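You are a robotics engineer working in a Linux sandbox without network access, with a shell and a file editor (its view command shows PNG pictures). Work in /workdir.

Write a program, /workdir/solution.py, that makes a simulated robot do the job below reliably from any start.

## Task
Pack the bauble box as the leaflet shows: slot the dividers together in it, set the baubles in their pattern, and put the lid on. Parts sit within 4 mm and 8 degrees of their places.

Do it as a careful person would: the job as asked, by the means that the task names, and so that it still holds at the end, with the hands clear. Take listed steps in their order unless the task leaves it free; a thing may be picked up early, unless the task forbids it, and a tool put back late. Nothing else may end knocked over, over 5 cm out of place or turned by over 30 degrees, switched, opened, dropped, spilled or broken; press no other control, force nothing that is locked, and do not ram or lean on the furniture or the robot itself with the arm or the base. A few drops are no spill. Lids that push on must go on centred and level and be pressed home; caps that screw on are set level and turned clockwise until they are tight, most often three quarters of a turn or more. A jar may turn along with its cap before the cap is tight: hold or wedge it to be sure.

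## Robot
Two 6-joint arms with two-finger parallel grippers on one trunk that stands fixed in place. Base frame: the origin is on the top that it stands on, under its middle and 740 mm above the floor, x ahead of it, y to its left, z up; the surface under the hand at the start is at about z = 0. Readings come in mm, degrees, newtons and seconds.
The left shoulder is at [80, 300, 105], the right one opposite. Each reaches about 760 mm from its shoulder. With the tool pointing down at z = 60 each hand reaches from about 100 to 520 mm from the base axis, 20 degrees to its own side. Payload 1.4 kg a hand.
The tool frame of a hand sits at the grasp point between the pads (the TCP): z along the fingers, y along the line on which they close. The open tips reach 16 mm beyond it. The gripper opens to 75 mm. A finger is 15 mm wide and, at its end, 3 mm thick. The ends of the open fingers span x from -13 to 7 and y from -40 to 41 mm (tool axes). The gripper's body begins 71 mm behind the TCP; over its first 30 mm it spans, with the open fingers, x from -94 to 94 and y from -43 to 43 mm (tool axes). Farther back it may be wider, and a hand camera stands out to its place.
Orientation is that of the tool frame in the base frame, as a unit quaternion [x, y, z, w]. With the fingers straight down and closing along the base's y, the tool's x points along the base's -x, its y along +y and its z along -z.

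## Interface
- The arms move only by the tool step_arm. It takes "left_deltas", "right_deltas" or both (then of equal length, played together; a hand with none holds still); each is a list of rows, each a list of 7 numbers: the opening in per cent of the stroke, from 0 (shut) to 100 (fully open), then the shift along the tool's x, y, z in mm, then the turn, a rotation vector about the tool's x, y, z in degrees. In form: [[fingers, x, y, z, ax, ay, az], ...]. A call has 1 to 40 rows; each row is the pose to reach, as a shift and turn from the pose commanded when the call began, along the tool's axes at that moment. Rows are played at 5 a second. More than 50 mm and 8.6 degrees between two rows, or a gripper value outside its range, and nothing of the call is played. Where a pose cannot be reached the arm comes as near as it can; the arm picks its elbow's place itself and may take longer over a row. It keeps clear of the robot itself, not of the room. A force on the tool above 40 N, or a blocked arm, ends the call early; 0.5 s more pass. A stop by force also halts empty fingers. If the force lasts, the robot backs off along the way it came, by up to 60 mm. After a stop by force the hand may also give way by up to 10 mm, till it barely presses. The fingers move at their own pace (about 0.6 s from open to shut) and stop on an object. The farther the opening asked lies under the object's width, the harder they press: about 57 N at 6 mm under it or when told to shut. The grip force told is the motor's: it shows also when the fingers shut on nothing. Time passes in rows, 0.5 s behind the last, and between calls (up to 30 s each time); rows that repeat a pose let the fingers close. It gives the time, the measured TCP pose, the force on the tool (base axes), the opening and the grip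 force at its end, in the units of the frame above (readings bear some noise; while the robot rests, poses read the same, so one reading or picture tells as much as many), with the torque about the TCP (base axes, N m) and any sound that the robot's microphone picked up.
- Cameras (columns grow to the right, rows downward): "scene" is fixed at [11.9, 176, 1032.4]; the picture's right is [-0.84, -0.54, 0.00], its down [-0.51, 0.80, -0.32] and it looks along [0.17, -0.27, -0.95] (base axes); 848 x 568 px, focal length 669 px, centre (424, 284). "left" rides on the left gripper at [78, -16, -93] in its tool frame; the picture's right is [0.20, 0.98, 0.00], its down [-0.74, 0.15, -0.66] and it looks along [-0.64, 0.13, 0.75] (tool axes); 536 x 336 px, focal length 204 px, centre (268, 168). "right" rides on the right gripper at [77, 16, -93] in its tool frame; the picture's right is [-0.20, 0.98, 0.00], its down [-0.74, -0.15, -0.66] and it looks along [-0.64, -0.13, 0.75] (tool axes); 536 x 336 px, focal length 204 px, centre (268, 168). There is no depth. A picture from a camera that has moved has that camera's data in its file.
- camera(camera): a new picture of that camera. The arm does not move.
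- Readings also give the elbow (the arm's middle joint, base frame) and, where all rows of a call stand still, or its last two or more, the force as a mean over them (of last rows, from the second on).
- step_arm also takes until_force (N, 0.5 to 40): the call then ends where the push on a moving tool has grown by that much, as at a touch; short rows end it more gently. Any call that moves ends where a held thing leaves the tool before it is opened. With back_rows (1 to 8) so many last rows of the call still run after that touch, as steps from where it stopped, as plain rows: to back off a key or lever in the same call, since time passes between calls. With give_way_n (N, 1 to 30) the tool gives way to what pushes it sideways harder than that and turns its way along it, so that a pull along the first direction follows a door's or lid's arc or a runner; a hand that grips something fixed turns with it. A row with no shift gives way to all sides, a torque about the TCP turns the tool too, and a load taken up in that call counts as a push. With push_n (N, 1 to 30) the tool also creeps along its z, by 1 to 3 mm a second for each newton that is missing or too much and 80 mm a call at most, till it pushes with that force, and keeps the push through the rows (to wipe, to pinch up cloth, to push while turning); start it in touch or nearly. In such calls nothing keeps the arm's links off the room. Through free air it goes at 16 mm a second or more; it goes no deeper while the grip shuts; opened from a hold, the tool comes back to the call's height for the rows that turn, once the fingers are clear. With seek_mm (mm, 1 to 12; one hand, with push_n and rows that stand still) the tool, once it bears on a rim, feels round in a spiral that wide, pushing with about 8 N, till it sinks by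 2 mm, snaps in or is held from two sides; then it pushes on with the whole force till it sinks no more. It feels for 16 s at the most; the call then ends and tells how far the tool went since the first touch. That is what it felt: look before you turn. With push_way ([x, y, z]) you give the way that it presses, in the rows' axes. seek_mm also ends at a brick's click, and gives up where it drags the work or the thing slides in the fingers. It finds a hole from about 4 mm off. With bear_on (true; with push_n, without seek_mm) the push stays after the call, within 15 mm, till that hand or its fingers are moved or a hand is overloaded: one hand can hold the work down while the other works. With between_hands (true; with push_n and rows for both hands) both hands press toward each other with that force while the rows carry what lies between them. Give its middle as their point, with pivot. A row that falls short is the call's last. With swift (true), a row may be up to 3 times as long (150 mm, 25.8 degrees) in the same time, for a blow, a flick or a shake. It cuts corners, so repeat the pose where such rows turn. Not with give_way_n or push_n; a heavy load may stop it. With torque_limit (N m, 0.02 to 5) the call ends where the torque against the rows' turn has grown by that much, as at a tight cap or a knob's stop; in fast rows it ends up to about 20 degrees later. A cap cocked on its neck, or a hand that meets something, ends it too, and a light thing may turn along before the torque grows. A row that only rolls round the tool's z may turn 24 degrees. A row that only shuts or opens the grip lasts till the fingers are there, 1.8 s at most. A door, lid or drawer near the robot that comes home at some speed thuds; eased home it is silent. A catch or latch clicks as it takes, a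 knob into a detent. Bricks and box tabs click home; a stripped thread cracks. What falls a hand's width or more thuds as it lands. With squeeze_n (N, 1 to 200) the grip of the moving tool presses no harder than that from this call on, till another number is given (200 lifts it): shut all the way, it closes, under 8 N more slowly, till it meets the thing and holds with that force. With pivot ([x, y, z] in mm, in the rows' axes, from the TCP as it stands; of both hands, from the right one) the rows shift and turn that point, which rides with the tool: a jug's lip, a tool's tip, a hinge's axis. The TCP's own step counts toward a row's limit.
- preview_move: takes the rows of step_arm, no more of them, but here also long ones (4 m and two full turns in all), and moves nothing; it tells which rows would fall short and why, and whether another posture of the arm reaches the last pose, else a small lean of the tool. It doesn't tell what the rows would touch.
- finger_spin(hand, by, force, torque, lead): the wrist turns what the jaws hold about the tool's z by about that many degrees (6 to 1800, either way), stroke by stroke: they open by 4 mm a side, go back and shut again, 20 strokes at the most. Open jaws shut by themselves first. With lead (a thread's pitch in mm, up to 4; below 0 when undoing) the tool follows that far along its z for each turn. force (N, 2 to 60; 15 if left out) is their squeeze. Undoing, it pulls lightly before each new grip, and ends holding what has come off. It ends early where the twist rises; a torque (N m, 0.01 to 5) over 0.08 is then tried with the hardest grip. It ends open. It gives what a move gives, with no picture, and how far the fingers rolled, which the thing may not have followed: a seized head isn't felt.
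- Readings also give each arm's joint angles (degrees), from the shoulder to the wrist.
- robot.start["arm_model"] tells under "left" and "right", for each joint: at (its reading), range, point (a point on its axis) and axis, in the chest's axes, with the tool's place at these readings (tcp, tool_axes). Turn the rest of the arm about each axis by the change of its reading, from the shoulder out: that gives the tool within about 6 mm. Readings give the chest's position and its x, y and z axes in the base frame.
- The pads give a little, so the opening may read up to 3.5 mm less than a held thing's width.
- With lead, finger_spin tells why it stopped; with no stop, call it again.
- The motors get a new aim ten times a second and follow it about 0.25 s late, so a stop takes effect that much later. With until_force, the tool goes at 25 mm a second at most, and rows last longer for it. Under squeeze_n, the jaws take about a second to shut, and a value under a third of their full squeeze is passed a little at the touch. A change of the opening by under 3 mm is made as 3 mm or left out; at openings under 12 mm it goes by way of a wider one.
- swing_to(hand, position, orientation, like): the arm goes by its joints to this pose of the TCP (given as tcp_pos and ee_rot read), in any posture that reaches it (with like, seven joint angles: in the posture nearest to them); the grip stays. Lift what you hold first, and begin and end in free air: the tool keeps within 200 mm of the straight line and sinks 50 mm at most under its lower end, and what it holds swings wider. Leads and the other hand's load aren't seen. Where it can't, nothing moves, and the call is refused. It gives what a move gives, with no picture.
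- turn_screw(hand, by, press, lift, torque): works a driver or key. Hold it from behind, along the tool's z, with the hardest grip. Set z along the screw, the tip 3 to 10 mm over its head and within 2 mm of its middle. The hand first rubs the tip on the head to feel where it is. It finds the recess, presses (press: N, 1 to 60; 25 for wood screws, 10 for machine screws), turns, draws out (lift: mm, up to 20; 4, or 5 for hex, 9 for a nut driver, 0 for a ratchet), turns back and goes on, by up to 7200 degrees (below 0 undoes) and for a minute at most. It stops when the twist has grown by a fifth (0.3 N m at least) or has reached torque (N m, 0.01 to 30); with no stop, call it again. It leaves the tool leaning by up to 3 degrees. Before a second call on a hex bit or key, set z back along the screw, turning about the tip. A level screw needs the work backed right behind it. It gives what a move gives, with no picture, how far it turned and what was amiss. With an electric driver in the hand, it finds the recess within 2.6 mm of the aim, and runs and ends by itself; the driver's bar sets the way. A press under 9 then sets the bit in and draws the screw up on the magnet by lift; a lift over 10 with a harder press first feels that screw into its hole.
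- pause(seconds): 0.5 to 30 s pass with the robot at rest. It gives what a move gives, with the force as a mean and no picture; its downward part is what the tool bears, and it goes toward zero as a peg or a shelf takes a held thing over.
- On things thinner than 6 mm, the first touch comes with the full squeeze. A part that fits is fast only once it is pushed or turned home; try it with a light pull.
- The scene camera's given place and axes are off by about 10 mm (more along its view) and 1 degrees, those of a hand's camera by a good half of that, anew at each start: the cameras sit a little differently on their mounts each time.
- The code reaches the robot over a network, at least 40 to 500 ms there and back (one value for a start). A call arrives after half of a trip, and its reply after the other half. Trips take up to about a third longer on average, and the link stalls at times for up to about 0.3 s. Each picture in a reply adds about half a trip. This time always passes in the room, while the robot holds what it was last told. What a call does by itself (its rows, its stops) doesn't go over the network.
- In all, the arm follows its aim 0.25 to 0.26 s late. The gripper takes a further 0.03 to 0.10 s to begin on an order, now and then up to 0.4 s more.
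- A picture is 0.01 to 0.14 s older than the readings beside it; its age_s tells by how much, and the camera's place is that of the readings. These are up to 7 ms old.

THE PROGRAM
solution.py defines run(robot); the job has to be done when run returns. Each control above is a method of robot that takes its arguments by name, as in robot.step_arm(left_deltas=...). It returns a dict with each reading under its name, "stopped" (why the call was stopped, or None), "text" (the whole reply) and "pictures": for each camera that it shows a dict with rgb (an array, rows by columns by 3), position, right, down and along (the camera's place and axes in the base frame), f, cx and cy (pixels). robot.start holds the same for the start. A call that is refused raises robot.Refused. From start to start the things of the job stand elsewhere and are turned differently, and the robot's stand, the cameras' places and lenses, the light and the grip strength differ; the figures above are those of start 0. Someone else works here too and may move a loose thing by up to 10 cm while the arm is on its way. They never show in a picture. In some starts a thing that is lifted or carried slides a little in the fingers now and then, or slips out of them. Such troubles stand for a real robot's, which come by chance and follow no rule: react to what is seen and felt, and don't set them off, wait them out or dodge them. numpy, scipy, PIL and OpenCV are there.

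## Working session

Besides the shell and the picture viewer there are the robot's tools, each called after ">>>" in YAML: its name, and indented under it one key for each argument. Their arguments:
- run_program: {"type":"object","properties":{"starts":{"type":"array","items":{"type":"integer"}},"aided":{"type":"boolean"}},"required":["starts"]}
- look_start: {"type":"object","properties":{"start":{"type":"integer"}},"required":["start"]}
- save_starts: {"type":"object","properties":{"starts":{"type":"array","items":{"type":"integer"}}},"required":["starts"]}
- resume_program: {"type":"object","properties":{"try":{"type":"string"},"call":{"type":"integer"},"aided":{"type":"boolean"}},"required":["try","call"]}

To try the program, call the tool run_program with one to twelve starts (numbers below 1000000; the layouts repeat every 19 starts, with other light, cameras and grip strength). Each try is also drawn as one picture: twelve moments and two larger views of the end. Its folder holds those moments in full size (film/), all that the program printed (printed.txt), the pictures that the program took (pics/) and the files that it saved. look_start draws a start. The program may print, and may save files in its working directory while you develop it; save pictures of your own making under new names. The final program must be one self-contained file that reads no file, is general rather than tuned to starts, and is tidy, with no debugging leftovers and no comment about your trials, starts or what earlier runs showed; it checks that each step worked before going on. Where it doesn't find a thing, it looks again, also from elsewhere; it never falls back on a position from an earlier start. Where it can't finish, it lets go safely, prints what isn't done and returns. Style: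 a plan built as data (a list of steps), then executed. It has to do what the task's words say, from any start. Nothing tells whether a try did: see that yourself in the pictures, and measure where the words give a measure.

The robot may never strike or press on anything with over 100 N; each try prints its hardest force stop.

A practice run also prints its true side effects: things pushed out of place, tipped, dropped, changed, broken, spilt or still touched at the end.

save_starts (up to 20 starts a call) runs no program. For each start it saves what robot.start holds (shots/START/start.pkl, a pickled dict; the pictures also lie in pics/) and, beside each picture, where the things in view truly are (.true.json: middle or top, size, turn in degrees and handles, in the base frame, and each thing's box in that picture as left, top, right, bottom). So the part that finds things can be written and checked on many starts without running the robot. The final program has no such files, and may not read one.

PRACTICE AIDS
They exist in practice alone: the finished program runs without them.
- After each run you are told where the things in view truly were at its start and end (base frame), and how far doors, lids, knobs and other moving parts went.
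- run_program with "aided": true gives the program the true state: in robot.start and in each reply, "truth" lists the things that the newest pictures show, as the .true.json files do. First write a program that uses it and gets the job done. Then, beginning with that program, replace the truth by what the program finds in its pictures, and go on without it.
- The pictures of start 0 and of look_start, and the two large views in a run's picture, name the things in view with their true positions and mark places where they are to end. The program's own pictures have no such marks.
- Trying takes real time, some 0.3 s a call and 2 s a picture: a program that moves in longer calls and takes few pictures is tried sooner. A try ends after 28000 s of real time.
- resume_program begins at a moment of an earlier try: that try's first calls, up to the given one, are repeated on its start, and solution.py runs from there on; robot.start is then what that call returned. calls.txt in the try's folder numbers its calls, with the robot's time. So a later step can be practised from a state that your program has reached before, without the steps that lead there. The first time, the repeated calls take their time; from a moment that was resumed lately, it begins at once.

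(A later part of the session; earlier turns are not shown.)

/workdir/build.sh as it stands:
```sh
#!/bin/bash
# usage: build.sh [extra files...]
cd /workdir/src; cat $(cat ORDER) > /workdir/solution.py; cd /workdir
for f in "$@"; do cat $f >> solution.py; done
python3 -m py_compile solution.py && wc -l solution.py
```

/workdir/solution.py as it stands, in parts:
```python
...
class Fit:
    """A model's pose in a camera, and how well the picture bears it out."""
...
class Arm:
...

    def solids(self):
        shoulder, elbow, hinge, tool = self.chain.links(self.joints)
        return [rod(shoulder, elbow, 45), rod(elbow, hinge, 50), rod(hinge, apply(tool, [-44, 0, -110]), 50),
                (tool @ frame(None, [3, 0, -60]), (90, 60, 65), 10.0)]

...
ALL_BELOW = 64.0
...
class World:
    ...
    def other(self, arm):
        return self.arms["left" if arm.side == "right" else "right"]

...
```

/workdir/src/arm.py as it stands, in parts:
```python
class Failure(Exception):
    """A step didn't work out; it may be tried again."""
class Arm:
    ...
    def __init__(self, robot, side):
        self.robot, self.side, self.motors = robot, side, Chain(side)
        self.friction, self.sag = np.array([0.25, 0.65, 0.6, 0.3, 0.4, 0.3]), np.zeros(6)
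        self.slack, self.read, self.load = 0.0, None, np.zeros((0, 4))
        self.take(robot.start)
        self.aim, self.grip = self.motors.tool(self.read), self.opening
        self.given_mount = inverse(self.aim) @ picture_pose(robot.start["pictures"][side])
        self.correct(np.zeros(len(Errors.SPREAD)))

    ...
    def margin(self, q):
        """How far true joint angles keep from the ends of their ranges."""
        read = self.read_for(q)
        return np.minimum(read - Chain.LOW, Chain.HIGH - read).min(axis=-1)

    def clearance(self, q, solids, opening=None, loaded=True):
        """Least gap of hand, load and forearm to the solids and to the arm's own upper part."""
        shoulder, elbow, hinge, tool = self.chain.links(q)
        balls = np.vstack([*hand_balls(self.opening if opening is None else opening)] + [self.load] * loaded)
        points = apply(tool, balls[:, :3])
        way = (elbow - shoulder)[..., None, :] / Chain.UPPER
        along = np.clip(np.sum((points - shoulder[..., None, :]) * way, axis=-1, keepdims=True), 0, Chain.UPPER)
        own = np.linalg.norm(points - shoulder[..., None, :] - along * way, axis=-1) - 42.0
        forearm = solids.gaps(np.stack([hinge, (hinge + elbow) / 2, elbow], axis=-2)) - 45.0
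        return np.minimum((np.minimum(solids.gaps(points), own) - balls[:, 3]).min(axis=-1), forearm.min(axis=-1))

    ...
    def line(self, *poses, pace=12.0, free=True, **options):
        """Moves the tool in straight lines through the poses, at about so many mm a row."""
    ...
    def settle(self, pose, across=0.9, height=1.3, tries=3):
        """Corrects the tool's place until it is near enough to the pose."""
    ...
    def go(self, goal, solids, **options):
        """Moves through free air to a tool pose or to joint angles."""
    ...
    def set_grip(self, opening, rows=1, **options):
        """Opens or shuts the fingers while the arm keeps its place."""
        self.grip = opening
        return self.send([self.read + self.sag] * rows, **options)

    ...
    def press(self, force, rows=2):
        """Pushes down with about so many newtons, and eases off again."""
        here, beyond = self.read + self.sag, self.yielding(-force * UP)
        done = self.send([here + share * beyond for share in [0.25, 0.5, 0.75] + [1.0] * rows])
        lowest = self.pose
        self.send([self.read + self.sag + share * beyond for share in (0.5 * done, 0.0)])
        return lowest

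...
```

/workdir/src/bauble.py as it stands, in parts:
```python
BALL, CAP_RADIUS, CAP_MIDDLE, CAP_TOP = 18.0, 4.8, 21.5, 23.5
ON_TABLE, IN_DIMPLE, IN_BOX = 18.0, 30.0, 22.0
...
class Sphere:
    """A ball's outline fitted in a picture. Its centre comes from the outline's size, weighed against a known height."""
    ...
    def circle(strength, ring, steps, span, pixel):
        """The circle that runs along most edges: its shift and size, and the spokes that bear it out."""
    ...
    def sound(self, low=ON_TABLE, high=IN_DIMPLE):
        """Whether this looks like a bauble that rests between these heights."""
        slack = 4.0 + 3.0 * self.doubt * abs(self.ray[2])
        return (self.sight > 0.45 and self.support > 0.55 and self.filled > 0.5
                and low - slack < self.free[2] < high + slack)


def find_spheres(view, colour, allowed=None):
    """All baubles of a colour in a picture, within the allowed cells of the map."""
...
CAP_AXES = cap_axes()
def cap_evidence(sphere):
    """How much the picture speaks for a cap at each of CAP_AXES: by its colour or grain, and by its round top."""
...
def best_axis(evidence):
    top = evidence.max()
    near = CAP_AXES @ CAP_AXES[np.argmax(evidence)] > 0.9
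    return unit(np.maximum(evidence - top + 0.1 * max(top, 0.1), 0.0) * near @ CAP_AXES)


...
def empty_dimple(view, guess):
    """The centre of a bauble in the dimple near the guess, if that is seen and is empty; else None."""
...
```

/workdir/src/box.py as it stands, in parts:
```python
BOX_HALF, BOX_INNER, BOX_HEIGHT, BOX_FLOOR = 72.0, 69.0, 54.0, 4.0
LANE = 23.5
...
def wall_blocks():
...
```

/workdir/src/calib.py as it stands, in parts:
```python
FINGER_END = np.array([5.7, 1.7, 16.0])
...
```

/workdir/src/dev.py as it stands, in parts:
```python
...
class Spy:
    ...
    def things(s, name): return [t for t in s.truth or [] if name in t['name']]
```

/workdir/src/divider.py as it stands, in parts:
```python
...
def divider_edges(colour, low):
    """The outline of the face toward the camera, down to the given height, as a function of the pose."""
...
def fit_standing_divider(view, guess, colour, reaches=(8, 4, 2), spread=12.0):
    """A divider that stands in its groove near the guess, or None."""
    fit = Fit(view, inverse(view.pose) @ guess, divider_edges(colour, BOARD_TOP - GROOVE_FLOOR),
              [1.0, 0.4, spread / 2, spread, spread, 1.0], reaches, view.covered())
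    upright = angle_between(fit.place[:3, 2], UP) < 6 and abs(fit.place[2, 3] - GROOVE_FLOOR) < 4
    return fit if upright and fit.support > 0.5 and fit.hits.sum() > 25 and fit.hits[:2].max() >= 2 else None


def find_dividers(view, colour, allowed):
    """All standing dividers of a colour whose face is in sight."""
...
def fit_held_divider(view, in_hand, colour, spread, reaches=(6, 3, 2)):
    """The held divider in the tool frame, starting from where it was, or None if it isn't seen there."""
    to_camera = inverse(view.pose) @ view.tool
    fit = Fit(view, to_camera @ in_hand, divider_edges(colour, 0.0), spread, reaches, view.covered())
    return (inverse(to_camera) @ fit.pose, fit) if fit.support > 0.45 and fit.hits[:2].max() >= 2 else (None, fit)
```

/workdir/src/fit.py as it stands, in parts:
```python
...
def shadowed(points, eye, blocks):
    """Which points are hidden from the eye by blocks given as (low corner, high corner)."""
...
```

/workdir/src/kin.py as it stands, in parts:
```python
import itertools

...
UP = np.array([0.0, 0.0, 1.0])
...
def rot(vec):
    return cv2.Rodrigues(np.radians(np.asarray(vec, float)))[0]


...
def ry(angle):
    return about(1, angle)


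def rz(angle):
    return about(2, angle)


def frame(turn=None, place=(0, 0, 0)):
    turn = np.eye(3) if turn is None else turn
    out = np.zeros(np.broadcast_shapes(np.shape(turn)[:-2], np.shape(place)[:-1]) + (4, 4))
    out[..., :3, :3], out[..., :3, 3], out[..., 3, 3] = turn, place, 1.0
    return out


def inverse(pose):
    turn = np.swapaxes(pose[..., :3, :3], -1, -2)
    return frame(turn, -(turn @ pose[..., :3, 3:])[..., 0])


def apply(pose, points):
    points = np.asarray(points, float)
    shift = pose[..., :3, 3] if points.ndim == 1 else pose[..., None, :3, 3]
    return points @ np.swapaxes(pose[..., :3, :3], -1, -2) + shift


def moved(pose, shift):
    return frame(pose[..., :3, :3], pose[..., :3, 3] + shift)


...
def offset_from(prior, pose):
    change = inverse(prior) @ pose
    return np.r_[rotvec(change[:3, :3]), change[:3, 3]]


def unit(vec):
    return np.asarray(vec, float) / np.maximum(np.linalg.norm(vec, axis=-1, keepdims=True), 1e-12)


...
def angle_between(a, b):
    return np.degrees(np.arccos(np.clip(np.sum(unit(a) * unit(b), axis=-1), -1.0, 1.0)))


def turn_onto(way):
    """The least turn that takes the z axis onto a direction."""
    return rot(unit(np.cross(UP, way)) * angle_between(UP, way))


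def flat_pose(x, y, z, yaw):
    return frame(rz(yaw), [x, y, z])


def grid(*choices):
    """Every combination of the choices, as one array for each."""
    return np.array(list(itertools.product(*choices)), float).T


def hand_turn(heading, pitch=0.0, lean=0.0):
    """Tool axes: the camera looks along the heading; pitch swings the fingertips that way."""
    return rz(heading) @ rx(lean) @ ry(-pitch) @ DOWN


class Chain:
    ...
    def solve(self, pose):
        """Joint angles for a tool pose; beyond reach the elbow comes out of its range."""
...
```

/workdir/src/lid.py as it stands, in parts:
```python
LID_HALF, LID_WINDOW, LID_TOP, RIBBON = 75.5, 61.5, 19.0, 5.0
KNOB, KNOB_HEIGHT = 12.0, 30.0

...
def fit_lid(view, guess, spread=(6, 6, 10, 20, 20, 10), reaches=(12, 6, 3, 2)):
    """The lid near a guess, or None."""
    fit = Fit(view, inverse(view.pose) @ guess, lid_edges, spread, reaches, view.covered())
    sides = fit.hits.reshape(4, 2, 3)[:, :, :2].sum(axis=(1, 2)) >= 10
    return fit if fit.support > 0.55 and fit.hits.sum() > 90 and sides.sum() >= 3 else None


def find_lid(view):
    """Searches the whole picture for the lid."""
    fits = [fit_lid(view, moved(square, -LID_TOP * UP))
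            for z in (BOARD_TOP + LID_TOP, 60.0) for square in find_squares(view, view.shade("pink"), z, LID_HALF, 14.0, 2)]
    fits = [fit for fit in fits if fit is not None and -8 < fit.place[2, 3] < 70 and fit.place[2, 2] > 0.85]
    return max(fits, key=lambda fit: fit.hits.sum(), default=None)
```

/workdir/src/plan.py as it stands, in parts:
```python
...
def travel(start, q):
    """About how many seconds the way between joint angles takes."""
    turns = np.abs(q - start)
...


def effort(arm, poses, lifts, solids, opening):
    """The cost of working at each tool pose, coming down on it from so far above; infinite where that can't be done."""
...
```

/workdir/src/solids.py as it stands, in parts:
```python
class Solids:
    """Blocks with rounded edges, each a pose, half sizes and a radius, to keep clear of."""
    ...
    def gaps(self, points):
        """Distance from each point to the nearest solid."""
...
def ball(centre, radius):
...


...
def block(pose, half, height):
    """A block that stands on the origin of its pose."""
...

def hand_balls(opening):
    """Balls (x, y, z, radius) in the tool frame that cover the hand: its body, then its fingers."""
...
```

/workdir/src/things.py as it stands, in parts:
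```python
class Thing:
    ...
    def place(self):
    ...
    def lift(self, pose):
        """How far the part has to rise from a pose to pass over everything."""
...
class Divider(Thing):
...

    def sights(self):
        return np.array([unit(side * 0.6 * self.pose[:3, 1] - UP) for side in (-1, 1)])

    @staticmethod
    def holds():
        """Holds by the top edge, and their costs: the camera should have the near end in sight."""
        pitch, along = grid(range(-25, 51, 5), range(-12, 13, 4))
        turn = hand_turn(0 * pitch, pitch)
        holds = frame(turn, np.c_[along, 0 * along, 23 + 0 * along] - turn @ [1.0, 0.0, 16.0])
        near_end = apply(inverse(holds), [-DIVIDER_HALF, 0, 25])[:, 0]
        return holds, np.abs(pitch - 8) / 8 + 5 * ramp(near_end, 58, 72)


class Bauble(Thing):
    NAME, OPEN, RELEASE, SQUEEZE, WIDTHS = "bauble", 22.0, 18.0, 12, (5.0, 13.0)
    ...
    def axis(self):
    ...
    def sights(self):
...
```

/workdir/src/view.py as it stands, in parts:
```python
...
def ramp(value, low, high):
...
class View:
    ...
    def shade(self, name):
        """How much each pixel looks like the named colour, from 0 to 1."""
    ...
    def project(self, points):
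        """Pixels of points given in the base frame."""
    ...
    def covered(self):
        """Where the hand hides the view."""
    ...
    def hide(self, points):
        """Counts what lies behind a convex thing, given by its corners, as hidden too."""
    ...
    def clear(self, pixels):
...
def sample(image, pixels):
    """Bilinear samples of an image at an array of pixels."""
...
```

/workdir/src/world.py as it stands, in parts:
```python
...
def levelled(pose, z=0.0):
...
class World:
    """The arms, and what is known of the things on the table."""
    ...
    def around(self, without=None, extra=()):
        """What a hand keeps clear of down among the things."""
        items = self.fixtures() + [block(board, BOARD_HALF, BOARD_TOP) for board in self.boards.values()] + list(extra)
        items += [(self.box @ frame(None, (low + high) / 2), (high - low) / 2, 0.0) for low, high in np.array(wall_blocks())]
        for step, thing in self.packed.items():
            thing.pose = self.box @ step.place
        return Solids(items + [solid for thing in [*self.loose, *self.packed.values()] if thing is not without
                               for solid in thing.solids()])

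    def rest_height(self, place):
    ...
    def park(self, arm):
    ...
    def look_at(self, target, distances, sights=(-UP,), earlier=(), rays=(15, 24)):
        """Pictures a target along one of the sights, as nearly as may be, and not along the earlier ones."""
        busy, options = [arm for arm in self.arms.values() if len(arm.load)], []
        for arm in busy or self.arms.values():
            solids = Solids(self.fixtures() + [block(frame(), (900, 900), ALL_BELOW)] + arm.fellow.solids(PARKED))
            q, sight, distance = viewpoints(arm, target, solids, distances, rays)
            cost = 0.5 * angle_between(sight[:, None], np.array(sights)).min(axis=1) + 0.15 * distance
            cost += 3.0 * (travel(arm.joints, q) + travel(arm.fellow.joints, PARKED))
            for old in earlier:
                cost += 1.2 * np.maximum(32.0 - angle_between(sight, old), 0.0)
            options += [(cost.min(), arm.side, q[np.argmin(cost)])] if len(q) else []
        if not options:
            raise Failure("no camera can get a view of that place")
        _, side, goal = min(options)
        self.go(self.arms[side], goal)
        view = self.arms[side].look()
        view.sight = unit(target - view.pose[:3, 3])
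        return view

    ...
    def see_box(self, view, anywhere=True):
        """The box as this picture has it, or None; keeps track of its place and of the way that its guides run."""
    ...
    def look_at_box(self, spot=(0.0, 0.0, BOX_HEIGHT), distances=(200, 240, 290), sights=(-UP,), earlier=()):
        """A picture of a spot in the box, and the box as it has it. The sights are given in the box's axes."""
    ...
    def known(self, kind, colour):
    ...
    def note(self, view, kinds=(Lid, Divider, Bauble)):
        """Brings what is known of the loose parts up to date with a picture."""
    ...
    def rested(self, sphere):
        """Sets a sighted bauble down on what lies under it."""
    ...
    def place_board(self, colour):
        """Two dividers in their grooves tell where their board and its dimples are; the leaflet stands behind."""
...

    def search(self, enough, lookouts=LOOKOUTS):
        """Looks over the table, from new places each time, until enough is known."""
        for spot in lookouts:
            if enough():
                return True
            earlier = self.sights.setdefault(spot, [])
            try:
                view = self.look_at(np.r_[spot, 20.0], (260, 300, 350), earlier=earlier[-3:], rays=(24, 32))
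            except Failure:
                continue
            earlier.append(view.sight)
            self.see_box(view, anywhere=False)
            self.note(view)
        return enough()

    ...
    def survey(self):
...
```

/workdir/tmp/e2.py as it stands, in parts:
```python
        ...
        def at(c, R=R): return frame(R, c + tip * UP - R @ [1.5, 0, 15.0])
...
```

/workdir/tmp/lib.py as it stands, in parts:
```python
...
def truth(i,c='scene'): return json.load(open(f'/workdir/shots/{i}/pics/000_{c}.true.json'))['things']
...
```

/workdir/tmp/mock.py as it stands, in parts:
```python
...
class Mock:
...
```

```bash
cd /workdir && python3 - <<'E'
p='src/things.py'; s=open(p).read()
s=s.replace('''    def sights(self):
        return np.array([unit(side * 0.6 * self.pose[:3, 1] - UP) for side in (-1, 1)])
''','''    def sights(self):
        return np.array([unit(side * 0.6 * self.pose[:3, 1] - UP) for side in (-1, 1)])

    def in_hand(self, view, guess):
        """The held part in the tool frame, as the hand's picture has it."""
        seen, self.fit = fit_held_divider(view, guess, self.colour, [0.5, 6.0, 0.4, 6.0, 0.4, 3.0])
        self.seen = seen
        return guess
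''')
s=s.replace('''    def sights(self):
        return -UP[None]

    @staticmethod
    def holds():
        """Holds by the cap''','''    def sights(self):
        return -UP[None]

    def in_hand(self, view, guess):
        centre = apply(view.tool, guess[:3, 3])
        sphere = Sphere(view, centre, self.colour, 0.3)
        if sphere.support < 0.5 or sphere.filled < 0.5:
            return guess
        along = (centre - sphere.free) @ sphere.ray * sphere.doubt ** 2 / (sphere.doubt ** 2 + 1.0)
        return frame(guess[:3, :3], apply(inverse(view.tool), sphere.free + along * sphere.ray))

    @staticmethod
    def holds():
        """Holds by the cap''')
s=s.replace('''    def sights(self):
        return -UP[None]

    @staticmethod
    def holds():
        """Holds by the knob''','''    def sights(self):
        return -UP[None]

    def in_hand(self, view, guess):
        fit = fit_lid(view, view.tool @ guess, (6, 6, 6, 5, 5, 5))
        return guess if fit is None else inverse(view.tool) @ fit.place

    @staticmethod
    def holds():
        """Holds by the knob''')
s=s.replace("import itertools","import collections\nimport itertools")
open(p,'w').write(s)
p='src/kin.py'; s=open(p).read()
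s=s.replace("import itertools","import collections\nimport itertools")
open(p,'w').write(s)
p='src/arm.py'; s=open(p).read()
s=s.replace("self.slack, self.read, self.load = 0.0, None, np.zeros((0, 4))","self.slack, self.read, self.held, self.fellow = 0.0, None, None, None")
s=s.replace('''        balls = np.vstack([*hand_balls(self.opening if opening is None else opening)] + [self.load] * loaded)
''','''        balls = self.balls(self.opening if opening is None else opening, loaded)
''')
s=s.replace('''    def clearance(self''','''    def balls(self, opening, loaded=True):
        return np.vstack([*hand_balls(opening)] + ([self.held.balls()] if self.held and loaded else []))

    def clearance(self''')
open(p,'w').write(s)
p='src/world.py'; s=open(p).read()
s=s.replace("if len(arm.load)]","if arm.held]")
open(p,'w').write(s)
E
cat > src/hands.py <<'E'


Jaws = collections.namedtuple("Jaws", "open release squeeze least most")
ROUND_THE_BALL = Jaws(50.0, 46.0, 10, 30.0, 40.0)


class Grasp:
    """An arm's grasp on a part: first as planned, then as held."""

    def __init__(self, arm, thing, pose, jaws, cost):
        self.arm, self.thing, self.jaws, self.cost = arm, thing, jaws, cost
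        self.in_hand, self.origin = inverse(pose) @ thing.pose, thing.pose

    def balls(self):
        return np.c_[apply(self.in_hand, self.thing.COVER[:, :3]), self.thing.COVER[:, 3]]

    def holding(self):
        return self.jaws.least < self.arm.opening < self.jaws.most

    def look(self):
        """A picture with the part in the hand, which also tells how it sits there now."""
        view = self.arm.look()
        if not self.holding():
            raise Failure(f"the {self.thing.colour} {self.thing.NAME} has slipped out")
        self.in_hand = self.thing.in_hand(view, self.in_hand)
        view.hide(apply(view.tool @ self.in_hand, self.thing.CORNERS))
        return view


def plan_grasp(world, thing, goal):
    """The best grasp that takes a part from where it is to a goal, or None."""
    (holds, costs), solids, grasps = thing.holds(), world.around(thing), []
    takes, puts = (pose @ thing.SAME[:, None] @ holds for pose in (thing.pose, goal))
    for arm in world.arms.values():
        total = effort(arm, takes, thing.lift(thing.pose), solids, thing.JAWS.open) + costs
        if np.isfinite(total.min()):
            total += effort(arm, puts, thing.lift(goal), solids, thing.JAWS.release).min(axis=0)
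            grasps.append(Grasp(arm, thing, takes[np.unravel_index(np.argmin(total), total.shape)], thing.JAWS, total.min()))
    return min((grasp for grasp in grasps if np.isfinite(grasp.cost)), key=lambda grasp: grasp.cost, default=None)


def round_the_ball(arm, bauble, centre, solids, opening):
    """Tool poses with the fingers on both sides of a ball, and their costs."""
    heading, pitch = grid(range(0, 360, 10), range(-30, 56, 5))
    turn = hand_turn(heading, pitch)
    poses = frame(turn, centre - turn @ [0.0, 0.0, 9.0])
    return poses, effort(arm, poses, bauble.lift(frame(None, centre)), solids, opening) + (pitch / 30) ** 2


def righting(arm, bauble, solids, caps, dimple):
    """For caps given in the tool frame, the best tool pose at a dimple and its cost, with the tilt that is left."""
    poses, costs = round_the_ball(arm, bauble, dimple, solids, ROUND_THE_BALL.release)
    total = costs + 1.5 * np.degrees(np.arccos(np.clip(caps @ poses[:, 2, :3].T, -1, 1)))
    return poses[np.argmin(total, axis=-1)], total.min(axis=-1)


def plan_relay(world, bauble, goal, dimples):
    """A grasp round a bauble, and the dimple to set it into, more upright and in reach for its way to the goal."""
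    solids, start, options = world.around(bauble), bauble.pose, []
    takes = {arm: round_the_ball(arm, bauble, bauble.place, solids, ROUND_THE_BALL.open) for arm in world.arms.values()}
    for dimple in dimples:
        bauble.pose = frame(None, dimple)
        onward = plan_grasp(world, bauble, goal)
        bauble.pose = start
        for arm, (poses, costs) in takes.items():
            caps = bauble.axis @ poses[:, :3, :3]
            total = costs + righting(arm, bauble, solids, caps, dimple)[1] + np.where(np.abs(caps[:, 1]) < 0.6, 0, np.inf)
            total += onward.cost if onward else 100.0
            options.append((Grasp(arm, bauble, poses[np.argmin(total)], ROUND_THE_BALL, total.min()), dimple))
    return sorted((option for option in options if np.isfinite(option[0].cost)), key=lambda option: option[0].cost)


def rise(arm):
    """Lifts a hand straight up until it is above everything, or as far as it can go."""
    balls = arm.balls(arm.opening)
    wanted = ALL_BELOW + 4.0 - (apply(arm.pose, balls[:, :3])[:, 2] - balls[:, 3]).min()
    for height in np.arange(wanted, 2.0, -6.0):
        if arm.margin(arm.chain.solve(moved(arm.pose, height * UP))) > 0.0:
            if not arm.line(moved(arm.pose, height * UP), pace=10, free=False):
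                raise Failure(f"the {arm.side} arm stopped: {arm.stopped}")
            return


def come_down(arm, pose, pause_at):
    """Lowers the tool onto a pose, lining it up on the way."""
    arm.line(moved(pose, pause_at * UP))
    arm.settle(moved(pose, pause_at * UP), 0.7, 2.5)
    arm.line(pose, pace=5, free=False)
    arm.settle(pose, 0.9, 1.0, 2)


def pick(world, grasp):
    """Takes a part up, after a last look at it from just above."""
    arm, thing = grasp.arm, grasp.thing
    arm.grip = grasp.jaws.open
    world.go(arm, moved(thing.pose @ inverse(grasp.in_hand), thing.lift(thing.pose) * UP))
    view = arm.look()
    world.review(thing, view)
    change = offset_from(grasp.origin, thing.pose)
    if thing not in world.around_list() or np.linalg.norm(change[3:]) > 8.0 or angle_between(grasp.origin[:3, 2], thing.pose[:3, 2]) > 12.0:
        raise Failure(f"the {thing.colour} {thing.NAME} doesn't lie as it did")
    pose = moved(grasp.origin @ inverse(grasp.in_hand), thing.place - grasp.origin[:3, 3])
    come_down(arm, pose, 14.0)
    if np.linalg.norm(arm.pose[:3, 3] - pose[:3, 3]) > 5.0:
        raise Failure(f"the fingers don't get down to the {thing.colour} {thing.NAME}")
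    arm.set_grip(0.0, squeeze_n=grasp.jaws.squeeze)
    if not grasp.holding():
        raise Failure(f"the fingers missed the {thing.colour} {thing.NAME}")
    grasp.origin, grasp.in_hand = thing.pose, thing.clamped(inverse(arm.pose) @ thing.pose)
    arm.held = grasp
    world.forget(thing)
    grasp.look()
    arm.line(moved(arm.pose, thing.lift(thing.pose) * UP), pace=10, free=False)
    if not grasp.holding():
        raise Failure(f"the {thing.colour} {thing.NAME} has slipped out")


def bring_over(world, grasp, place):
    """Brings a held part above its place in the box, and gives the tool pose that sets it there."""
    arm, thing = grasp.arm, grasp.thing
    for _ in range(5):
        goal = world.box @ place
        puts = goal @ thing.SAME @ inverse(grasp.in_hand)
        costs = effort(arm, puts, thing.lift(goal), world.around(), grasp.jaws.release)
        if not np.isfinite(costs.min()):
            return None
        way = np.argmin(costs + 0.5 * travel(arm.joints, arm.chain.solve(puts)))
        world.go(arm, moved(puts[way], thing.lift(goal) * UP))
        box = world.see_box(grasp.look())
        if box is None:
            world.look_at_box()
            continue
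        put = moved(world.box @ place @ thing.SAME[way], box[:3] @ place[:, 3] - (world.box @ place)[:3, 3]) @ inverse(grasp.in_hand)
        if (np.linalg.norm(offset_from(puts[way], put).reshape(2, 3), axis=1) < [4.0, 8.0]).all():
            return put
    raise Failure("the box doesn't keep still under the hand")


def wiggle(arm, pose, radius):
    """Feels round a pose in a small circle."""
    arm.line(*[moved(pose, radius * rz(angle)[:, 0]) for angle in range(0, 361, 60)], pose, pace=4, free=False)


def slide_home(arm, put, free_height, stages, force):
    """Lowers a part that has to find its way in; false if it stays caught above its place."""
    arm.line(moved(put, free_height * UP))
    arm.settle(moved(put, free_height * UP), 0.6, 2.5, 4)
    for height in stages:
        stage = moved(put, height * UP)
        arm.line(stage, pace=4, free=False)
        for radius in (2.0, 3.5, None):
            if arm.pose[2, 3] < stage[2, 3] + 4.0:
                break
            if radius is None:
                return False
            wiggle(arm, stage, radius)
    return arm.press(force)[2, 3] < put[2, 3] + 2.5


def let_go(grasp):
    grasp.arm.set_grip(grasp.jaws.release)
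    grasp.arm.held = None
    rise(grasp.arm)


def put_down(world, grasp, pose):
    """Sets a held part down outside the box, with the tool at a pose."""
    arm, thing = grasp.arm, grasp.thing
    world.go(arm, moved(pose, thing.lift(pose @ grasp.in_hand) * UP))
    centre = apply(pose, grasp.in_hand[:3, 3])
    grasp.look()
    pose = moved(pose, centre - apply(pose, grasp.in_hand[:3, 3]))
    come_down(arm, pose, 14.0)
    thing.lay(arm.pose @ grasp.in_hand)
    world.loose.append(thing)
    let_go(grasp)
E
cat > src/job.py <<'E'


class Step:
    """One step of the leaflet: a part, and its place in the box's frame."""

    def __init__(self, kind, colour, where, x, y, z, yaw=0.0):
        self.kind, self.colour, self.place = kind, colour, flat_pose(x, y, z, yaw)
        self.name = f"{colour} {kind.NAME} {where}"


CELLS = 2 * LANE
PLAN = [
    Step(Divider, "red", "in the first guides", 0, -LANE, BOX_FLOOR),
    Step(Divider, "red", "in the second guides", 0, LANE, BOX_FLOOR),
    Step(Divider, "green", "in the first notches", -LANE, 0, BOX_FLOOR, 90),
    Step(Divider, "green", "in the second notches", LANE, 0, BOX_FLOOR, 90),
    Step(Bauble, "silver", "in the middle", 0, 0, IN_BOX),
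    Step(Bauble, "gold", "at the first side", CELLS, 0, IN_BOX),
    Step(Bauble, "gold", "at the second side", 0, CELLS, IN_BOX),
    Step(Bauble, "gold", "at the third side", -CELLS, 0, IN_BOX),
    Step(Bauble, "gold", "at the fourth side", 0, -CELLS, IN_BOX),
    Step(Bauble, "red", "in the first corner", CELLS, CELLS, IN_BOX),
    Step(Bauble, "red", "in the second corner", -CELLS, CELLS, IN_BOX),
    Step(Bauble, "red", "in the third corner", -CELLS, -CELLS, IN_BOX),
    Step(Bauble, "red", "in the fourth corner", CELLS, -CELLS, IN_BOX),
    Step(Lid, "pink", "on the box", 0, 0, LID_SEAT),
]
TRIES = 8


def choose(world, step):
    """A loose part for a step, freshly looked at."""
    for _ in range(6):
        if not world.search(lambda: world.known(step.kind, step.colour)):
            break
        thing = min(world.known(step.kind, step.colour), key=lambda thing: thing.awkwardness(world.box @ step.place))
        if world.inspect(thing):
            return thing
    raise Failure(f"no {step.colour} {step.kind.NAME} is to be found")


def relay(world, bauble, goal):
    """Moves a bauble into an empty dimple, turning its cap up on the way; false if there is no such move."""
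    others = [thing.place for thing in world.loose if thing is not bauble]
    dimples = [dimple for dimple in world.dimples if all(np.linalg.norm(dimple - place) > 30 for place in others)]
    for grasp, dimple in plan_relay(world, bauble, goal, dimples)[:4]:
        if np.linalg.norm(dimple - bauble.place) > 10.0:
            dimple = empty_dimple(world.look_at(dimple, (170, 200, 240)), dimple)
        if dimple is not None:
            pick(world, grasp)
            pose, _ = righting(grasp.arm, bauble, world.around(), grasp.in_hand[:3, 2], dimple + 0.5 * UP)
            put_down(world, grasp, moved(pose, dimple + 0.5 * UP - apply(pose, grasp.in_hand[:3, 3])))
            return True
    return False


def fetch(world, step):
    """Gets a step's part into a hand that can also set it in its place."""
    thing = choose(world, step)
    for _ in range(4):
        goal = world.box @ step.place
        grasp = plan_grasp(world, thing, goal)
        if step.kind is Bauble and (grasp is None or thing.axis[2] < 0.99) and relay(world, thing, goal):
            if not world.inspect(thing):
                break
        elif grasp is not None:
            pick(world, grasp)
            return grasp
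        else:
            break
    thing.failures += 1
    raise Failure(f"no hand can take the {step.colour} {step.kind.NAME} to its place")


def deliver(world, step, grasp):
    """Sets a held part in its place, or back where it came from if that can't be done."""
    arm = grasp.arm
    for _ in range(4):
        put = bring_over(world, grasp, step.place)
        if put is None:
            break
        if step.kind.set_in(arm, put):
            let_go(grasp)
            world.packed[step] = grasp.thing
            return
        rise(arm)
    put_down(world, grasp, grasp.origin @ inverse(grasp.in_hand))
    raise Failure(f"the {step.name} doesn't go in")


def check(world, step):
    """Looks whether a part sits in its place; if it doesn't, it counts as loose again."""
    thing = world.packed[step]
    if not thing.sits(world, step.place):
        del world.packed[step]
        raise Failure(f"the {step.name} doesn't sit right")


def recover(world):
    """Gets both hands up into free air, holding only what they still have."""
    for arm in world.arms.values():
        if arm.held and not arm.held.holding():
            arm.held = None
        if not arm.held and arm.opening < 16.0:
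            arm.set_grip(18.0)
        rise(arm)


def do(world, step):
    for _ in range(TRIES):
        try:
            recover(world)
            if step not in world.packed:
                held = [arm.held for arm in world.arms.values() if arm.held]
                deliver(world, step, held[0] if held else fetch(world, step))
            check(world, step)
            return True
        except (Failure, world.robot.Refused) as trouble:
            print(f"{step.name}: {trouble}")
    return False


def run(robot):
    world = World(robot, PLAN)
    world.survey()
    for step in PLAN:
        if not do(world, step):
            break
    for arm in world.arms.values():
        world.park(arm)
    print("not done:", [step.name for step in PLAN if step not in world.packed])
E
```

```text
(no output)
```

```bash
cd /workdir && cat > src/things.py <<'E'


Jaws = collections.namedtuple("Jaws", "open release squeeze least most")


class Thing:
    """A part of the job at the pose where it was last seen. A hold is a tool pose in the part's own frame."""

    def __init__(self, colour, pose, doubt=0.0):
        self.colour, self.pose, self.doubt, self.failures = colour, pose, doubt, 0
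        self.name = f"the {colour} {self.NAME}"

    @property
    def place(self):
        return self.pose[:3, 3]

    def merge(self, other):
        """Takes in another sighting of the same part; true if it has moved."""
        shifted = np.linalg.norm(other.place - self.place) > 3.0 + 2.0 * (self.doubt + other.doubt)
        if shifted or other.doubt < 1.3 * self.doubt:
            self.pose, self.doubt = other.pose, other.doubt
        return shifted

    def lay(self, pose):
        self.pose, self.doubt = pose, 3.0

    def lift(self, pose):
        """How far the part has to rise from a pose to pass over everything."""
        return ALL_BELOW + 4.0 - (apply(pose, self.COVER[:, :3])[..., 2] - self.COVER[:, 3]).min(axis=-1)

    def missing(self, view, solids):
        """Whether the picture shows its place without it."""
        spots, eye = apply(self.pose, self.SPOTS), view.pose[:3, 3]
        pixels = view.project(spots)
        sight = view.clear(pixels) & (solids.gaps(np.linspace(spots, eye, 40)[1:]) > 0).all(axis=0)
        if np.linalg.norm(self.place - eye) > 400 or sight.mean() < 0.6:
            return False
        return sample(cv2.dilate(view.shade(self.colour), np.ones((5, 5), np.uint8)), pixels)[sight].mean() < 0.15

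    def sights(self):
        return -UP[None]

    def sure(self):
        return True

    def clamped(self, in_hand):
        return in_hand


class Divider(Thing):
    NAME, JAWS, DISTANCES = "divider", Jaws(30.0, 14.0, 200, 0.6, 6.0), (190, 230, 280)
    SAME = frame(rz([0.0, 180.0]))
    COVER = np.array([[x, 0, z, 6] for x in np.linspace(-63, 63, 7) for z in (6, 34)], float)
    CORNERS = grid((-DIVIDER_HALF, DIVIDER_HALF), (-DIVIDER_THICK, DIVIDER_THICK), (0, DIVIDER_HEIGHT)).T
    SPOTS = grid((-55, -40, -8, 8, 40, 55), (0,), (24, 34)).T

    @classmethod
    def find(cls, view, colour, allowed):
        return [cls(colour, levelled(fit.place, GROOVE_FLOOR), np.linalg.norm(fit.pose[:3, 3]) / 200)
                for fit in find_dividers(view, colour, allowed)]

    def solids(self):
        return [block(self.pose, (DIVIDER_HALF, DIVIDER_THICK), DIVIDER_HEIGHT)]

    def sights(self):
        return np.array([unit(side * 0.55 * self.pose[:3, 1] - UP) for side in (-1, 1)])

    def refit(self, world, view):
        """Measures the part anew in a close picture; false if that fails."""
        if abs(apply(inverse(self.pose), view.pose[:3, 3])[1]) < 40.0:
            return False
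        fit = fit_standing_divider(view, self.pose, self.colour, (5, 3, 2), 5.0)
        if fit is not None:
            self.pose = levelled(fit.place, GROOVE_FLOOR)
        return fit is not None

    @staticmethod
    def holds():
        """Holds by the top edge, and their costs: the camera should have the near end in sight."""
        pitch, along = grid(range(-25, 51, 5), range(-12, 13, 4))
        turn = hand_turn(0 * pitch, pitch)
        holds = frame(turn, np.c_[along, 0 * along, 23 + 0 * along] - turn @ [1.0, 0.0, 16.0])
        near_end = apply(inverse(holds), [-DIVIDER_HALF, 0, 25])[:, 0]
        return holds, np.abs(pitch - 8) / 8 + 5 * ramp(near_end, 58, 72)

    def clamped(self, in_hand):
        """The pads lay a flat part into their own plane."""
        normal = in_hand[:3, 1]
        onto = np.array([0.0, np.sign(normal[1]), 0.0])
        return frame(rot(unit(np.cross(normal, onto)) * angle_between(normal, onto)) @ in_hand[:3, :3],
                     in_hand[:3, 3] * [1, 0, 1])

    def in_hand(self, view, guess):
        """The held part in the tool frame, as the hand's picture has it."""
        self.seen, self.fit = fit_held_divider(view, guess, self.colour, [0.5, 6.0, 0.4, 6.0, 0.4, 3.0])
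        return guess

    @staticmethod
    def set_in(arm, put):
        return slide_home(arm, put, 55.0, (43.0, 29.0, 12.0, 0.0), 7.0)

    def sits(self, world, place):
        """Whether its top edge runs where it should; the guides and notches leave it free only in height."""
        self.pose = place
        view, box = world.look_at_box(apply(place, DIVIDER_HEIGHT * UP), (200, 240, 290), self.sights())
        top = [edge for edge in divider_edges(self.colour, 0.0)(inverse(view.pose) @ box @ place) if edge.out[2] > 0]
        fit = Fit(view, inverse(view.pose) @ box @ place, top, [0.1, 4.0, 0.1, 0.1, 0.1, 8.0], (9, 4, 2), view.covered())
        ends = apply(inverse(box @ place) @ fit.place, [[-60, 0, 0], [60, 0, 0]])[:, 2]
        self.pose, self.report = fit.place, (ends, fit.support)
        return fit.support > 0.5 and np.abs(ends).max() < 3.5


class Bauble(Thing):
    NAME, JAWS, DISTANCES = "bauble", Jaws(22.0, 18.0, 12, 5.0, 13.0), (150, 175, 200, 240, 290)
    SAME = frame(rz(np.arange(0.0, 360.0, 10.0)))
    COVER = np.array([[0, 0, 0, BALL]], float)
    CORNERS = (BALL + 1) * unit(grid(*[(-1, -0.4, 0.4, 1)] * 3).T)
    SPOTS = grid(*[(-7, 7)] * 3).T

    def __init__(self, sphere):
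        super().__init__(sphere.colour, frame(None, sphere.centre), sphere.doubt / 2)
        self.sphere, self.evidence, self.studied = sphere, np.zeros(len(CAP_AXES)), 0

    @classmethod
    def find(cls, view, colour, allowed):
        return [cls(sphere) for sphere in find_spheres(view, colour, allowed)]

    @property
    def axis(self):
        return self.pose[:3, 2]

    def merge(self, other):
        turn, shifted = self.pose[:3, :3], super().merge(other)
        self.pose = frame(turn, self.place)
        if shifted:
            self.lay(other.pose)
        return shifted

    def lay(self, pose):
        super().lay(pose)
        self.evidence, self.studied = np.zeros(len(CAP_AXES)), 0

    def solids(self):
        return [ball(self.place, BALL), ball(self.place + 19.5 * self.axis, 6.0)]

    def refit(self, world, view):
        """Measures its place, and adds to the evidence on where its cap points."""
        sphere = Sphere(view, self.place, self.colour, 0.3, hidden=world.hider(view))
        if not sphere.sound(ON_TABLE, BOARD_TOP + BALL):
            return False
        self.merge(Bauble(world.rested(sphere)))
        self.evidence, self.studied = self.evidence + cap_evidence(sphere), self.studied + 1
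        axis = best_axis(self.evidence)
        self.pose, self.doubt = frame(turn_onto(axis if angle_between(axis, UP) > 15.0 else UP), sphere.centre), sphere.doubt / 2
        return True

    def sure(self):
        return self.studied > 1 or self.axis[2] > 0.99

    @staticmethod
    def holds():
        """Holds by the cap, with the fingers' corners down on the ball, and their costs."""
        pitch = np.arange(10.0, 56.0, 5.0)
        back = np.interp(pitch, [0, 10, 22, 35, 45, 55], [5.1, 4.5, 2.7, 0.6, -0.8, -2.0])
        turn = hand_turn(0 * pitch, pitch)
        holds = frame(turn, np.c_[-back, 0 * back, 17.0 + 0 * back] - turn @ (FINGER_END * [1, 0, 1]))
        return holds, ((pitch - 20) / 12) ** 2

    def in_hand(self, view, guess):
        centre = apply(view.tool, guess[:3, 3])
        sphere = Sphere(view, centre, self.colour, 0.3)
        if sphere.support < 0.5 or sphere.filled < 0.5:
            return guess
        along = (centre - sphere.free) @ sphere.ray * sphere.doubt ** 2 / (sphere.doubt ** 2 + 1.0)
        return frame(guess[:3, :3], apply(inverse(view.tool), sphere.free + along * sphere.ray))

    @staticmethod
    def set_in(arm, put):
        come_down(arm, moved(put, 1.0 * UP), 42.0, 10.0)
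        return arm.pose[2, 3] < put[2, 3] + 7.0

    def sits(self, world, place):
        """Whether it stands upright in the middle of its cell."""
        self.lay(world.box @ place)
        earlier = []
        for _ in range(3):
            view, box = world.look_at_box(place[:3, 3], self.DISTANCES, earlier=earlier)
            earlier.append(view.sight)
            self.pose = self.pose if self.studied else world.box @ place
            if self.refit(world, view) and self.sure():
                self.report = apply(inverse(box @ place), self.place), angle_between(best_axis(self.evidence), UP)
                return self.axis[2] > 0.99 and np.linalg.norm(apply(inverse(box @ place), self.place)[:2]) < 3.6
        return False


class Lid(Thing):
    NAME, JAWS, DISTANCES = "lid", Jaws(44.0, 36.0, 40, 18.0, 27.0), (220, 260, 310)
    SAME = frame(rz([0.0, 90.0, 180.0, 270.0]))
    COVER = np.array([[x, y, 10, 10] for x in np.linspace(-67, 67, 5) for y in np.linspace(-67, 67, 5)], float)
    CORNERS = KNOB_HEIGHT * UP + KNOB * grid(*[(-1, 1)] * 3).T
    SPOTS = apply(SAME, [[68, y, LID_TOP] for y in (-50, -25, 25, 50)]).reshape(-1, 3)

    @classmethod
    def find(cls, view, colour, allowed):
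        fit = find_lid(view)
        return [] if fit is None else [cls(colour, fit.place, np.linalg.norm(fit.pose[:3, 3]) / 200)]

    def solids(self):
        return [block(self.pose, (LID_HALF, LID_HALF), LID_TOP), ball(apply(self.pose, KNOB_HEIGHT * UP), KNOB)]

    def refit(self, world, view):
        fit = fit_lid(view, self.pose, (4, 4, 6, 10, 10, 6))
        if fit is not None:
            self.pose = fit.place
        return fit is not None

    @staticmethod
    def holds():
        """Holds by the knob, and their costs."""
        heading, pitch = grid(range(0, 90, 10), range(0, 41, 5))
        turn = hand_turn(heading, pitch)
        return frame(turn, KNOB_HEIGHT * UP - turn @ [0.0, 0.0, 8.0]), pitch / 6

    def in_hand(self, view, guess):
        fit = fit_lid(view, view.tool @ guess, (6, 6, 6, 5, 5, 5))
        return guess if fit is None else inverse(view.tool) @ fit.place

    @staticmethod
    def set_in(arm, put):
        return slide_home(arm, put, 22.0, (10.0,), 22.0)

    def sits(self, world, place):
        """Whether it lies level, as deep as it goes."""
        self.pose, earlier = world.box @ place, []
        for _ in range(3):
            view = world.look_at(apply(self.pose, LID_TOP * UP), self.DISTANCES, earlier=earlier)
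            earlier.append(view.sight)
            if self.refit(world, view):
                corners = apply(self.pose @ self.SAME, [LID_HALF, LID_HALF, 0.0])[:, 2] - place[2, 3]
                self.report = corners
                return np.abs(corners).max() < 3.5
        return False
E
python3 - <<'E'
p='/workdir/src/hands.py'; s=open(p).read()
s=s.replace('Jaws = collections.namedtuple("Jaws", "open release squeeze least most")\n','')
s=s.replace('f"the {self.thing.colour} {self.thing.NAME} has','f"{self.thing.name} has').replace('the {thing.colour} {thing.NAME}','{thing.name}')
s=s.replace('''def come_down(arm, pose, pause_at):
    """Lowers the tool onto a pose, lining it up on the way."""
    arm.line(moved(pose, pause_at * UP))
    arm.settle(moved(pose, pause_at * UP), 0.7, 2.5)
''','''def come_down(arm, pose, *stations):
    """Lowers the tool onto a pose, lining it up at these heights above it."""
    for height in stations:
        arm.line(moved(pose, height * UP), pace=9)
        arm.settle(moved(pose, height * UP), 0.8, 2.5)
''')
a=s.index("    view = arm.look()\n    world.review"); b=s.index("    pose = moved(grasp.origin")
s=s[:a]+'''    view = arm.look()
    if not thing.refit(world, view) and thing.missing(view, world.around(thing)):
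        world.loose.remove(thing)
        raise Failure(f"{thing.name} is gone")
    if np.linalg.norm(thing.place - grasp.origin[:3, 3]) > 8.0 or angle_between(grasp.origin[:3, 2], thing.pose[:3, 2]) > 12.0:
        raise Failure(f"{thing.name} doesn't lie as it did")
'''+s[b:]
s=s.replace("world.forget(thing)","world.loose.remove(thing)")
open(p,'w').write(s)
p='/workdir/src/lid.py'; s=open(p).read()
s=s.replace("KNOB, KNOB_HEIGHT = 12.0, 30.0","KNOB, KNOB_HEIGHT, LID_SEAT = 12.0, 30.0, 37.0")
open(p,'w').write(s)
p='/workdir/src/world.py'; s=open(p).read()
s=s.replace('''        for step, thing in self.packed.items():
            thing.pose = self.box @ step.place
        return Solids(items + [solid for thing in [*self.loose, *self.packed.values()] if thing is not without
                               for solid in thing.solids()])
''','''        items += [solid for thing in self.loose if thing is not without for solid in thing.solids(thing.pose)]
        items += [solid for step, thing in self.packed.items() for solid in thing.solids(self.box @ step.place)]
        return Solids(items)

    def hider(self, view):
        """A test for the points that the box's walls or its dividers hide in a picture."""
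        blocks, back = wall_blocks(), inverse(self.box)
        for step in self.packed:
            if step.kind is Divider:
                corners = apply(step.place, Divider.CORNERS)
                blocks.append([corners.min(axis=0), corners.max(axis=0)])
        return lambda points: shadowed(apply(back, points), apply(back, view.pose[:3, 3]), blocks)
''')
s=s.replace('''    def search(self''','''    def inspect(self, thing):
        """Looks closely at a loose part; one that can't be made out there is forgotten."""
        earlier, seen = [], False
        for _ in range(3):
            view = self.look_at(thing.place, thing.DISTANCES, thing.sights(), earlier)
            earlier.append(view.sight)
            self.note(view)
            if thing not in self.loose:
                return False
            seen = thing.refit(self, view) or seen
            if seen and thing.sure():
                break
        if not seen:
            self.loose.remove(thing)
        return seen

    def search(self''')
open(p,'w').write(s)
p='/workdir/src/things.py'; s=open(p).read()
s=s.replace('''    def solids(self):
        return [block(self.pose, (DIVIDER_HALF''','''    @staticmethod
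    def solids(pose):
        return [block(pose, (DIVIDER_HALF''')
s=s.replace('''    def solids(self):
        return [ball(self.place, BALL), ball(self.place + 19.5 * self.axis, 6.0)]''','''    @staticmethod
    def solids(pose):
        return [ball(pose[:3, 3], BALL), ball(apply(pose, 19.5 * UP), 6.0)]''')
s=s.replace('''    def solids(self):
        return [block(self.pose, (LID_HALF, LID_HALF), LID_TOP), ball(apply(self.pose, KNOB_HEIGHT * UP), KNOB)]''','''    @staticmethod
    def solids(pose):
        return [block(pose, (LID_HALF, LID_HALF), LID_TOP), ball(apply(pose, KNOB_HEIGHT * UP), KNOB)]''')
open(p,'w').write(s)
p='/workdir/src/job.py'; s=open(p).read()
s=s.replace("key=lambda thing: thing.awkwardness(world.box @ step.place))","key=lambda thing: 1000 * thing.failures + np.linalg.norm(thing.place - world.box[:3] @ step.place[:, 3]))")
s=s.replace('''        del world.packed[step]
''','''        world.loose.append(world.packed.pop(step))
''')
open(p,'w').write(s)
E
./build.sh
cat > tmp/t31.py <<'E'
"""offline reach check on truth layouts"""
from mock import *
import time
def setup(i):
    r=Mock(i); W=World(r,PLAN); seen={}
    for t in truth(i)+truth(i,'left')+truth(i,'right'): seen[(t['name'],tuple(t['centre']))]=t
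    for (n,c),t in seen.items():
        c=np.array(c,float)
        if n=='bauble box': W.box=flat_pose(c[0],c[1],0,t['yaw'])
        if 'divider' in n: W.loose.append(Divider(n.split()[0],flat_pose(c[0],c[1],6,t['yaw'])))
        if n=='window lid': W.loose.append(Lid('pink',flat_pose(c[0],c[1],16,t['yaw'])))
        if n.endswith('bauble'):
            class S: pass
            s=S(); s.colour=n.split()[0]; s.doubt=1; ax=rz(np.random.rand()*360)@ry(t['tilt'])@UP; s.centre=c-3*ax
            b=Bauble(s); b.pose=frame(turn_onto(ax),s.centre); W.loose.append(b)
    W.place_board('red'); W.place_board('green')
    return W
if __name__=='__main__':
  np.random.seed(0)
  for i in eval(sys.argv[1]):
    W=setup(i); out=f'{i:2d} '; t0=time.time()
    for step in PLAN:
        K=W.known(step.kind,step.colour); goal=W.box@step.place
        if not K: out+=' ?'; continue
        th=min(K,key=lambda t:np.linalg.norm(t.place-goal[:3,3]))
        for k in range(4):
            g=plan_grasp(W,th,goal)
            if step.kind is Bauble and (g is None or th.axis[2]<.99):
                D=[d for d in W.dimples if all(np.linalg.norm(d-t.place)>30 for t in W.loose if t is not th)]
                O=plan_relay(W,th,goal,D)
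                if not O: out+=' NORELAY'; break
                g,d=O[0]; p,_=righting(g.arm,th,W.around(th),g.in_hand[:3,2],d); ax=(p@g.in_hand)[:3,2]; tl=angle_between(ax,UP)
                out+=f' [{g.arm.side[0]}{angle_between(th.axis,UP):.0f}>{tl:.0f}]'; th.pose=frame(turn_onto(ax if tl>12 else UP),d)
            else: break
        out+=f' {step.colour[0]}:'+(f'{g.arm.side[0].upper()}{g.cost:.0f}/{angle_between(g.in_hand[:3,2],-UP):.0f}' if g else 'NONE')
        W.loose.remove(th); W.packed[step]=th
    print(out,f'{time.time()-t0:.1f}s')
E
python3 tmp/t31.py "range(19)"
```

```text
2006 solution.py
 0  r:L6/20 r:L4/10 g:R5/0 g:R5/0 s:R4/10 g:R0/20 g:L12/45 g:R1/15 g:R0/20 r:R0/20 r:R0/20 r:R0/20 r:R0/20 p:L3/10 0.6s
 1  r:L3/0 r:L3/5 g:L9/35 g:R12/35 s:L0/25 g:R0/20 g:L0/20 g:R2/35 g:L0/25 r:R0/20 r:L0/25 r:L0/20 r:R0/20 p:L1/0 1.0s
 2  r:L3/5 r:L5/15 g:L7/25 g:L9/35 s:L0/20 g:L0/20 g:L0/20 g:L0/20 g:L1/25 [l119>56] [r56>1] r:L0/20 r:L0/20 r:L0/20 r:L0/20 p:L0/0 3.4s
 3  r:L3/5 r:L3/5 g:R7/20 g:R6/15 s:L0/20 g:R0/20 g:R1/30 g:L0/20 ? r:L1/25 r:R1/30 [r119>39] [r39>2] r:R0/20 ? p:L2/5 3.3s
 4  r:L3/5 r:L6/15 g:L9/25 g:R10/35 s:L0/20 g:L0/20 g:L0/20 g:L0/15 g:L2/25 [l119>44] [l44>2] r:L0/20 r:L1/15 r:L1/20 r:L1/20 p:L0/0 3.2s
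 5  r:L3/5 r:L4/0 g:R6/10 g:R9/20 NORELAY s:NONE g:R0/25 g:L1/25 g:R1/10 g:R0/20 r:R1/20 r:R0/15 r:R0/15 r:R1/25 p:L1/0 1.0s
 6  r:L3/5 r:L6/15 g:L6/15 g:L8/30 s:L0/20 g:L0/20 g:L0/20 g:L0/20 [l119>35] [l35>1] g:L0/20 r:L0/20 r:L0/20 r:L0/20 r:L0/20 p:L0/0 2.6s
 7  r:L2/5 r:L3/10 g:R7/15 g:R8/25 s:L1/30 g:L0/20 g:L0/20 g:L0/20 g:R0/20 r:L1/25 [r28>3] r:L0/20 r:R0/20 [r90>26] [r26>1] r:R0/20 p:L0/0 6.1s
 8  r:L3/0 r:L3/5 g:L9/35 g:R12/35 s:L0/20 g:L0/20 g:L0/20 g:L0/20 g:R1/25 r:L0/20 r:L1/25 r:L0/20 r:R1/20 p:L0/0 0.8s
 9  r:L3/5 r:L4/5 g:R6/15 g:R8/20 s:L0/25 g:L0/20 g:R0/20 g:L0/20 [r119>59] [r59>3] g:L0/20 r:L0/20 r:L0/20 r:R1/25 r:R2/35 p:L1/0 2.7s
10  r:L2/5 r:L2/5 g:R7/25 g:R7/25 s:L0/20 g:L0/20 g:L0/20 g:L0/20 ? [r90>23] [r23>2] r:L0/20 r:R0/20 r:L1/25 [r119>60] [r60>3] r:L0/20 p:L0/0 5.7s
11  r:L3/0 r:L3/0 g:R5/0 g:R6/5 s:L31/55 g:R0/20 g:R0/20 g:L0/25 g:R0/20 [r119>39] [r39>2] r:R0/20 r:R0/20 r:R0/20 [r119>34] [r34>1] r:R0/20 p:L1/0 6.6s
12  r:L2/5 r:L3/5 g:R6/15 g:R5/15 [r119>83] [r83>14] [l14>1] s:L0/20 g:L0/20 g:L0/20 g:L0/20 [r90>22] [r22>2] g:R0/20 r:L0/20 r:L0/20 r:R0/20 r:R0/20 p:L0/0 4.6s
13  r:L3/5 r:L6/20 g:L8/25 g:L11/40 s:L0/20 g:L0/20 g:L0/15 g:L0/20 g:L1/25 r:L0/15 r:L1/15 r:L0/20 r:L0/20 p:L0/0 0.7s
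14  r:L3/5 r:L5/15 g:L8/25 g:L11/35 s:L0/20 g:L0/20 g:L0/15 g:L2/25 g:L0/20 r:L1/15 r:L1/15 r:L1/20 r:L0/20 p:L0/0 0.7s
15  r:L3/5 r:L3/5 g:L12/40 g:R10/30 s:L0/20 g:L0/15 g:L0/20 g:L0/20 g:R2/35 r:L1/20 r:L0/20 [r119>46] [r46>1] r:L0/20 [r119>37] [r37>3] r:L1/15 p:L0/0 7.2s
16  r:L3/0 r:L3/0 g:L7/25 g:L8/35 s:L0/20 g:L0/20 g:R0/20 g:R4/30 ? r:L0/20 r:L0/20 r:R0/20 r:L1/25 p:L0/0 0.8s
17  r:L2/5 r:L4/10 g:R5/15 g:R7/20 s:L0/20 [l119>49] [r49>2] g:L0/20 g:L0/20 g:L0/20 g:L2/35 [l119>85] [r85>5] r:L0/20 r:L0/15 r:R0/20 [r119>34] [r34>1] r:R0/20 p:L0/0 8.0s
18  r:L3/5 r:L3/5 g:L6/15 g:L9/25 s:L0/20 [r29>1] g:L0/15 g:L0/20 g:L0/25 g:L1/15 r:L1/15 r:L0/20 r:L1/20 [r119>34] [r34>2] r:L0/15 p:L1/0 5.0s
```

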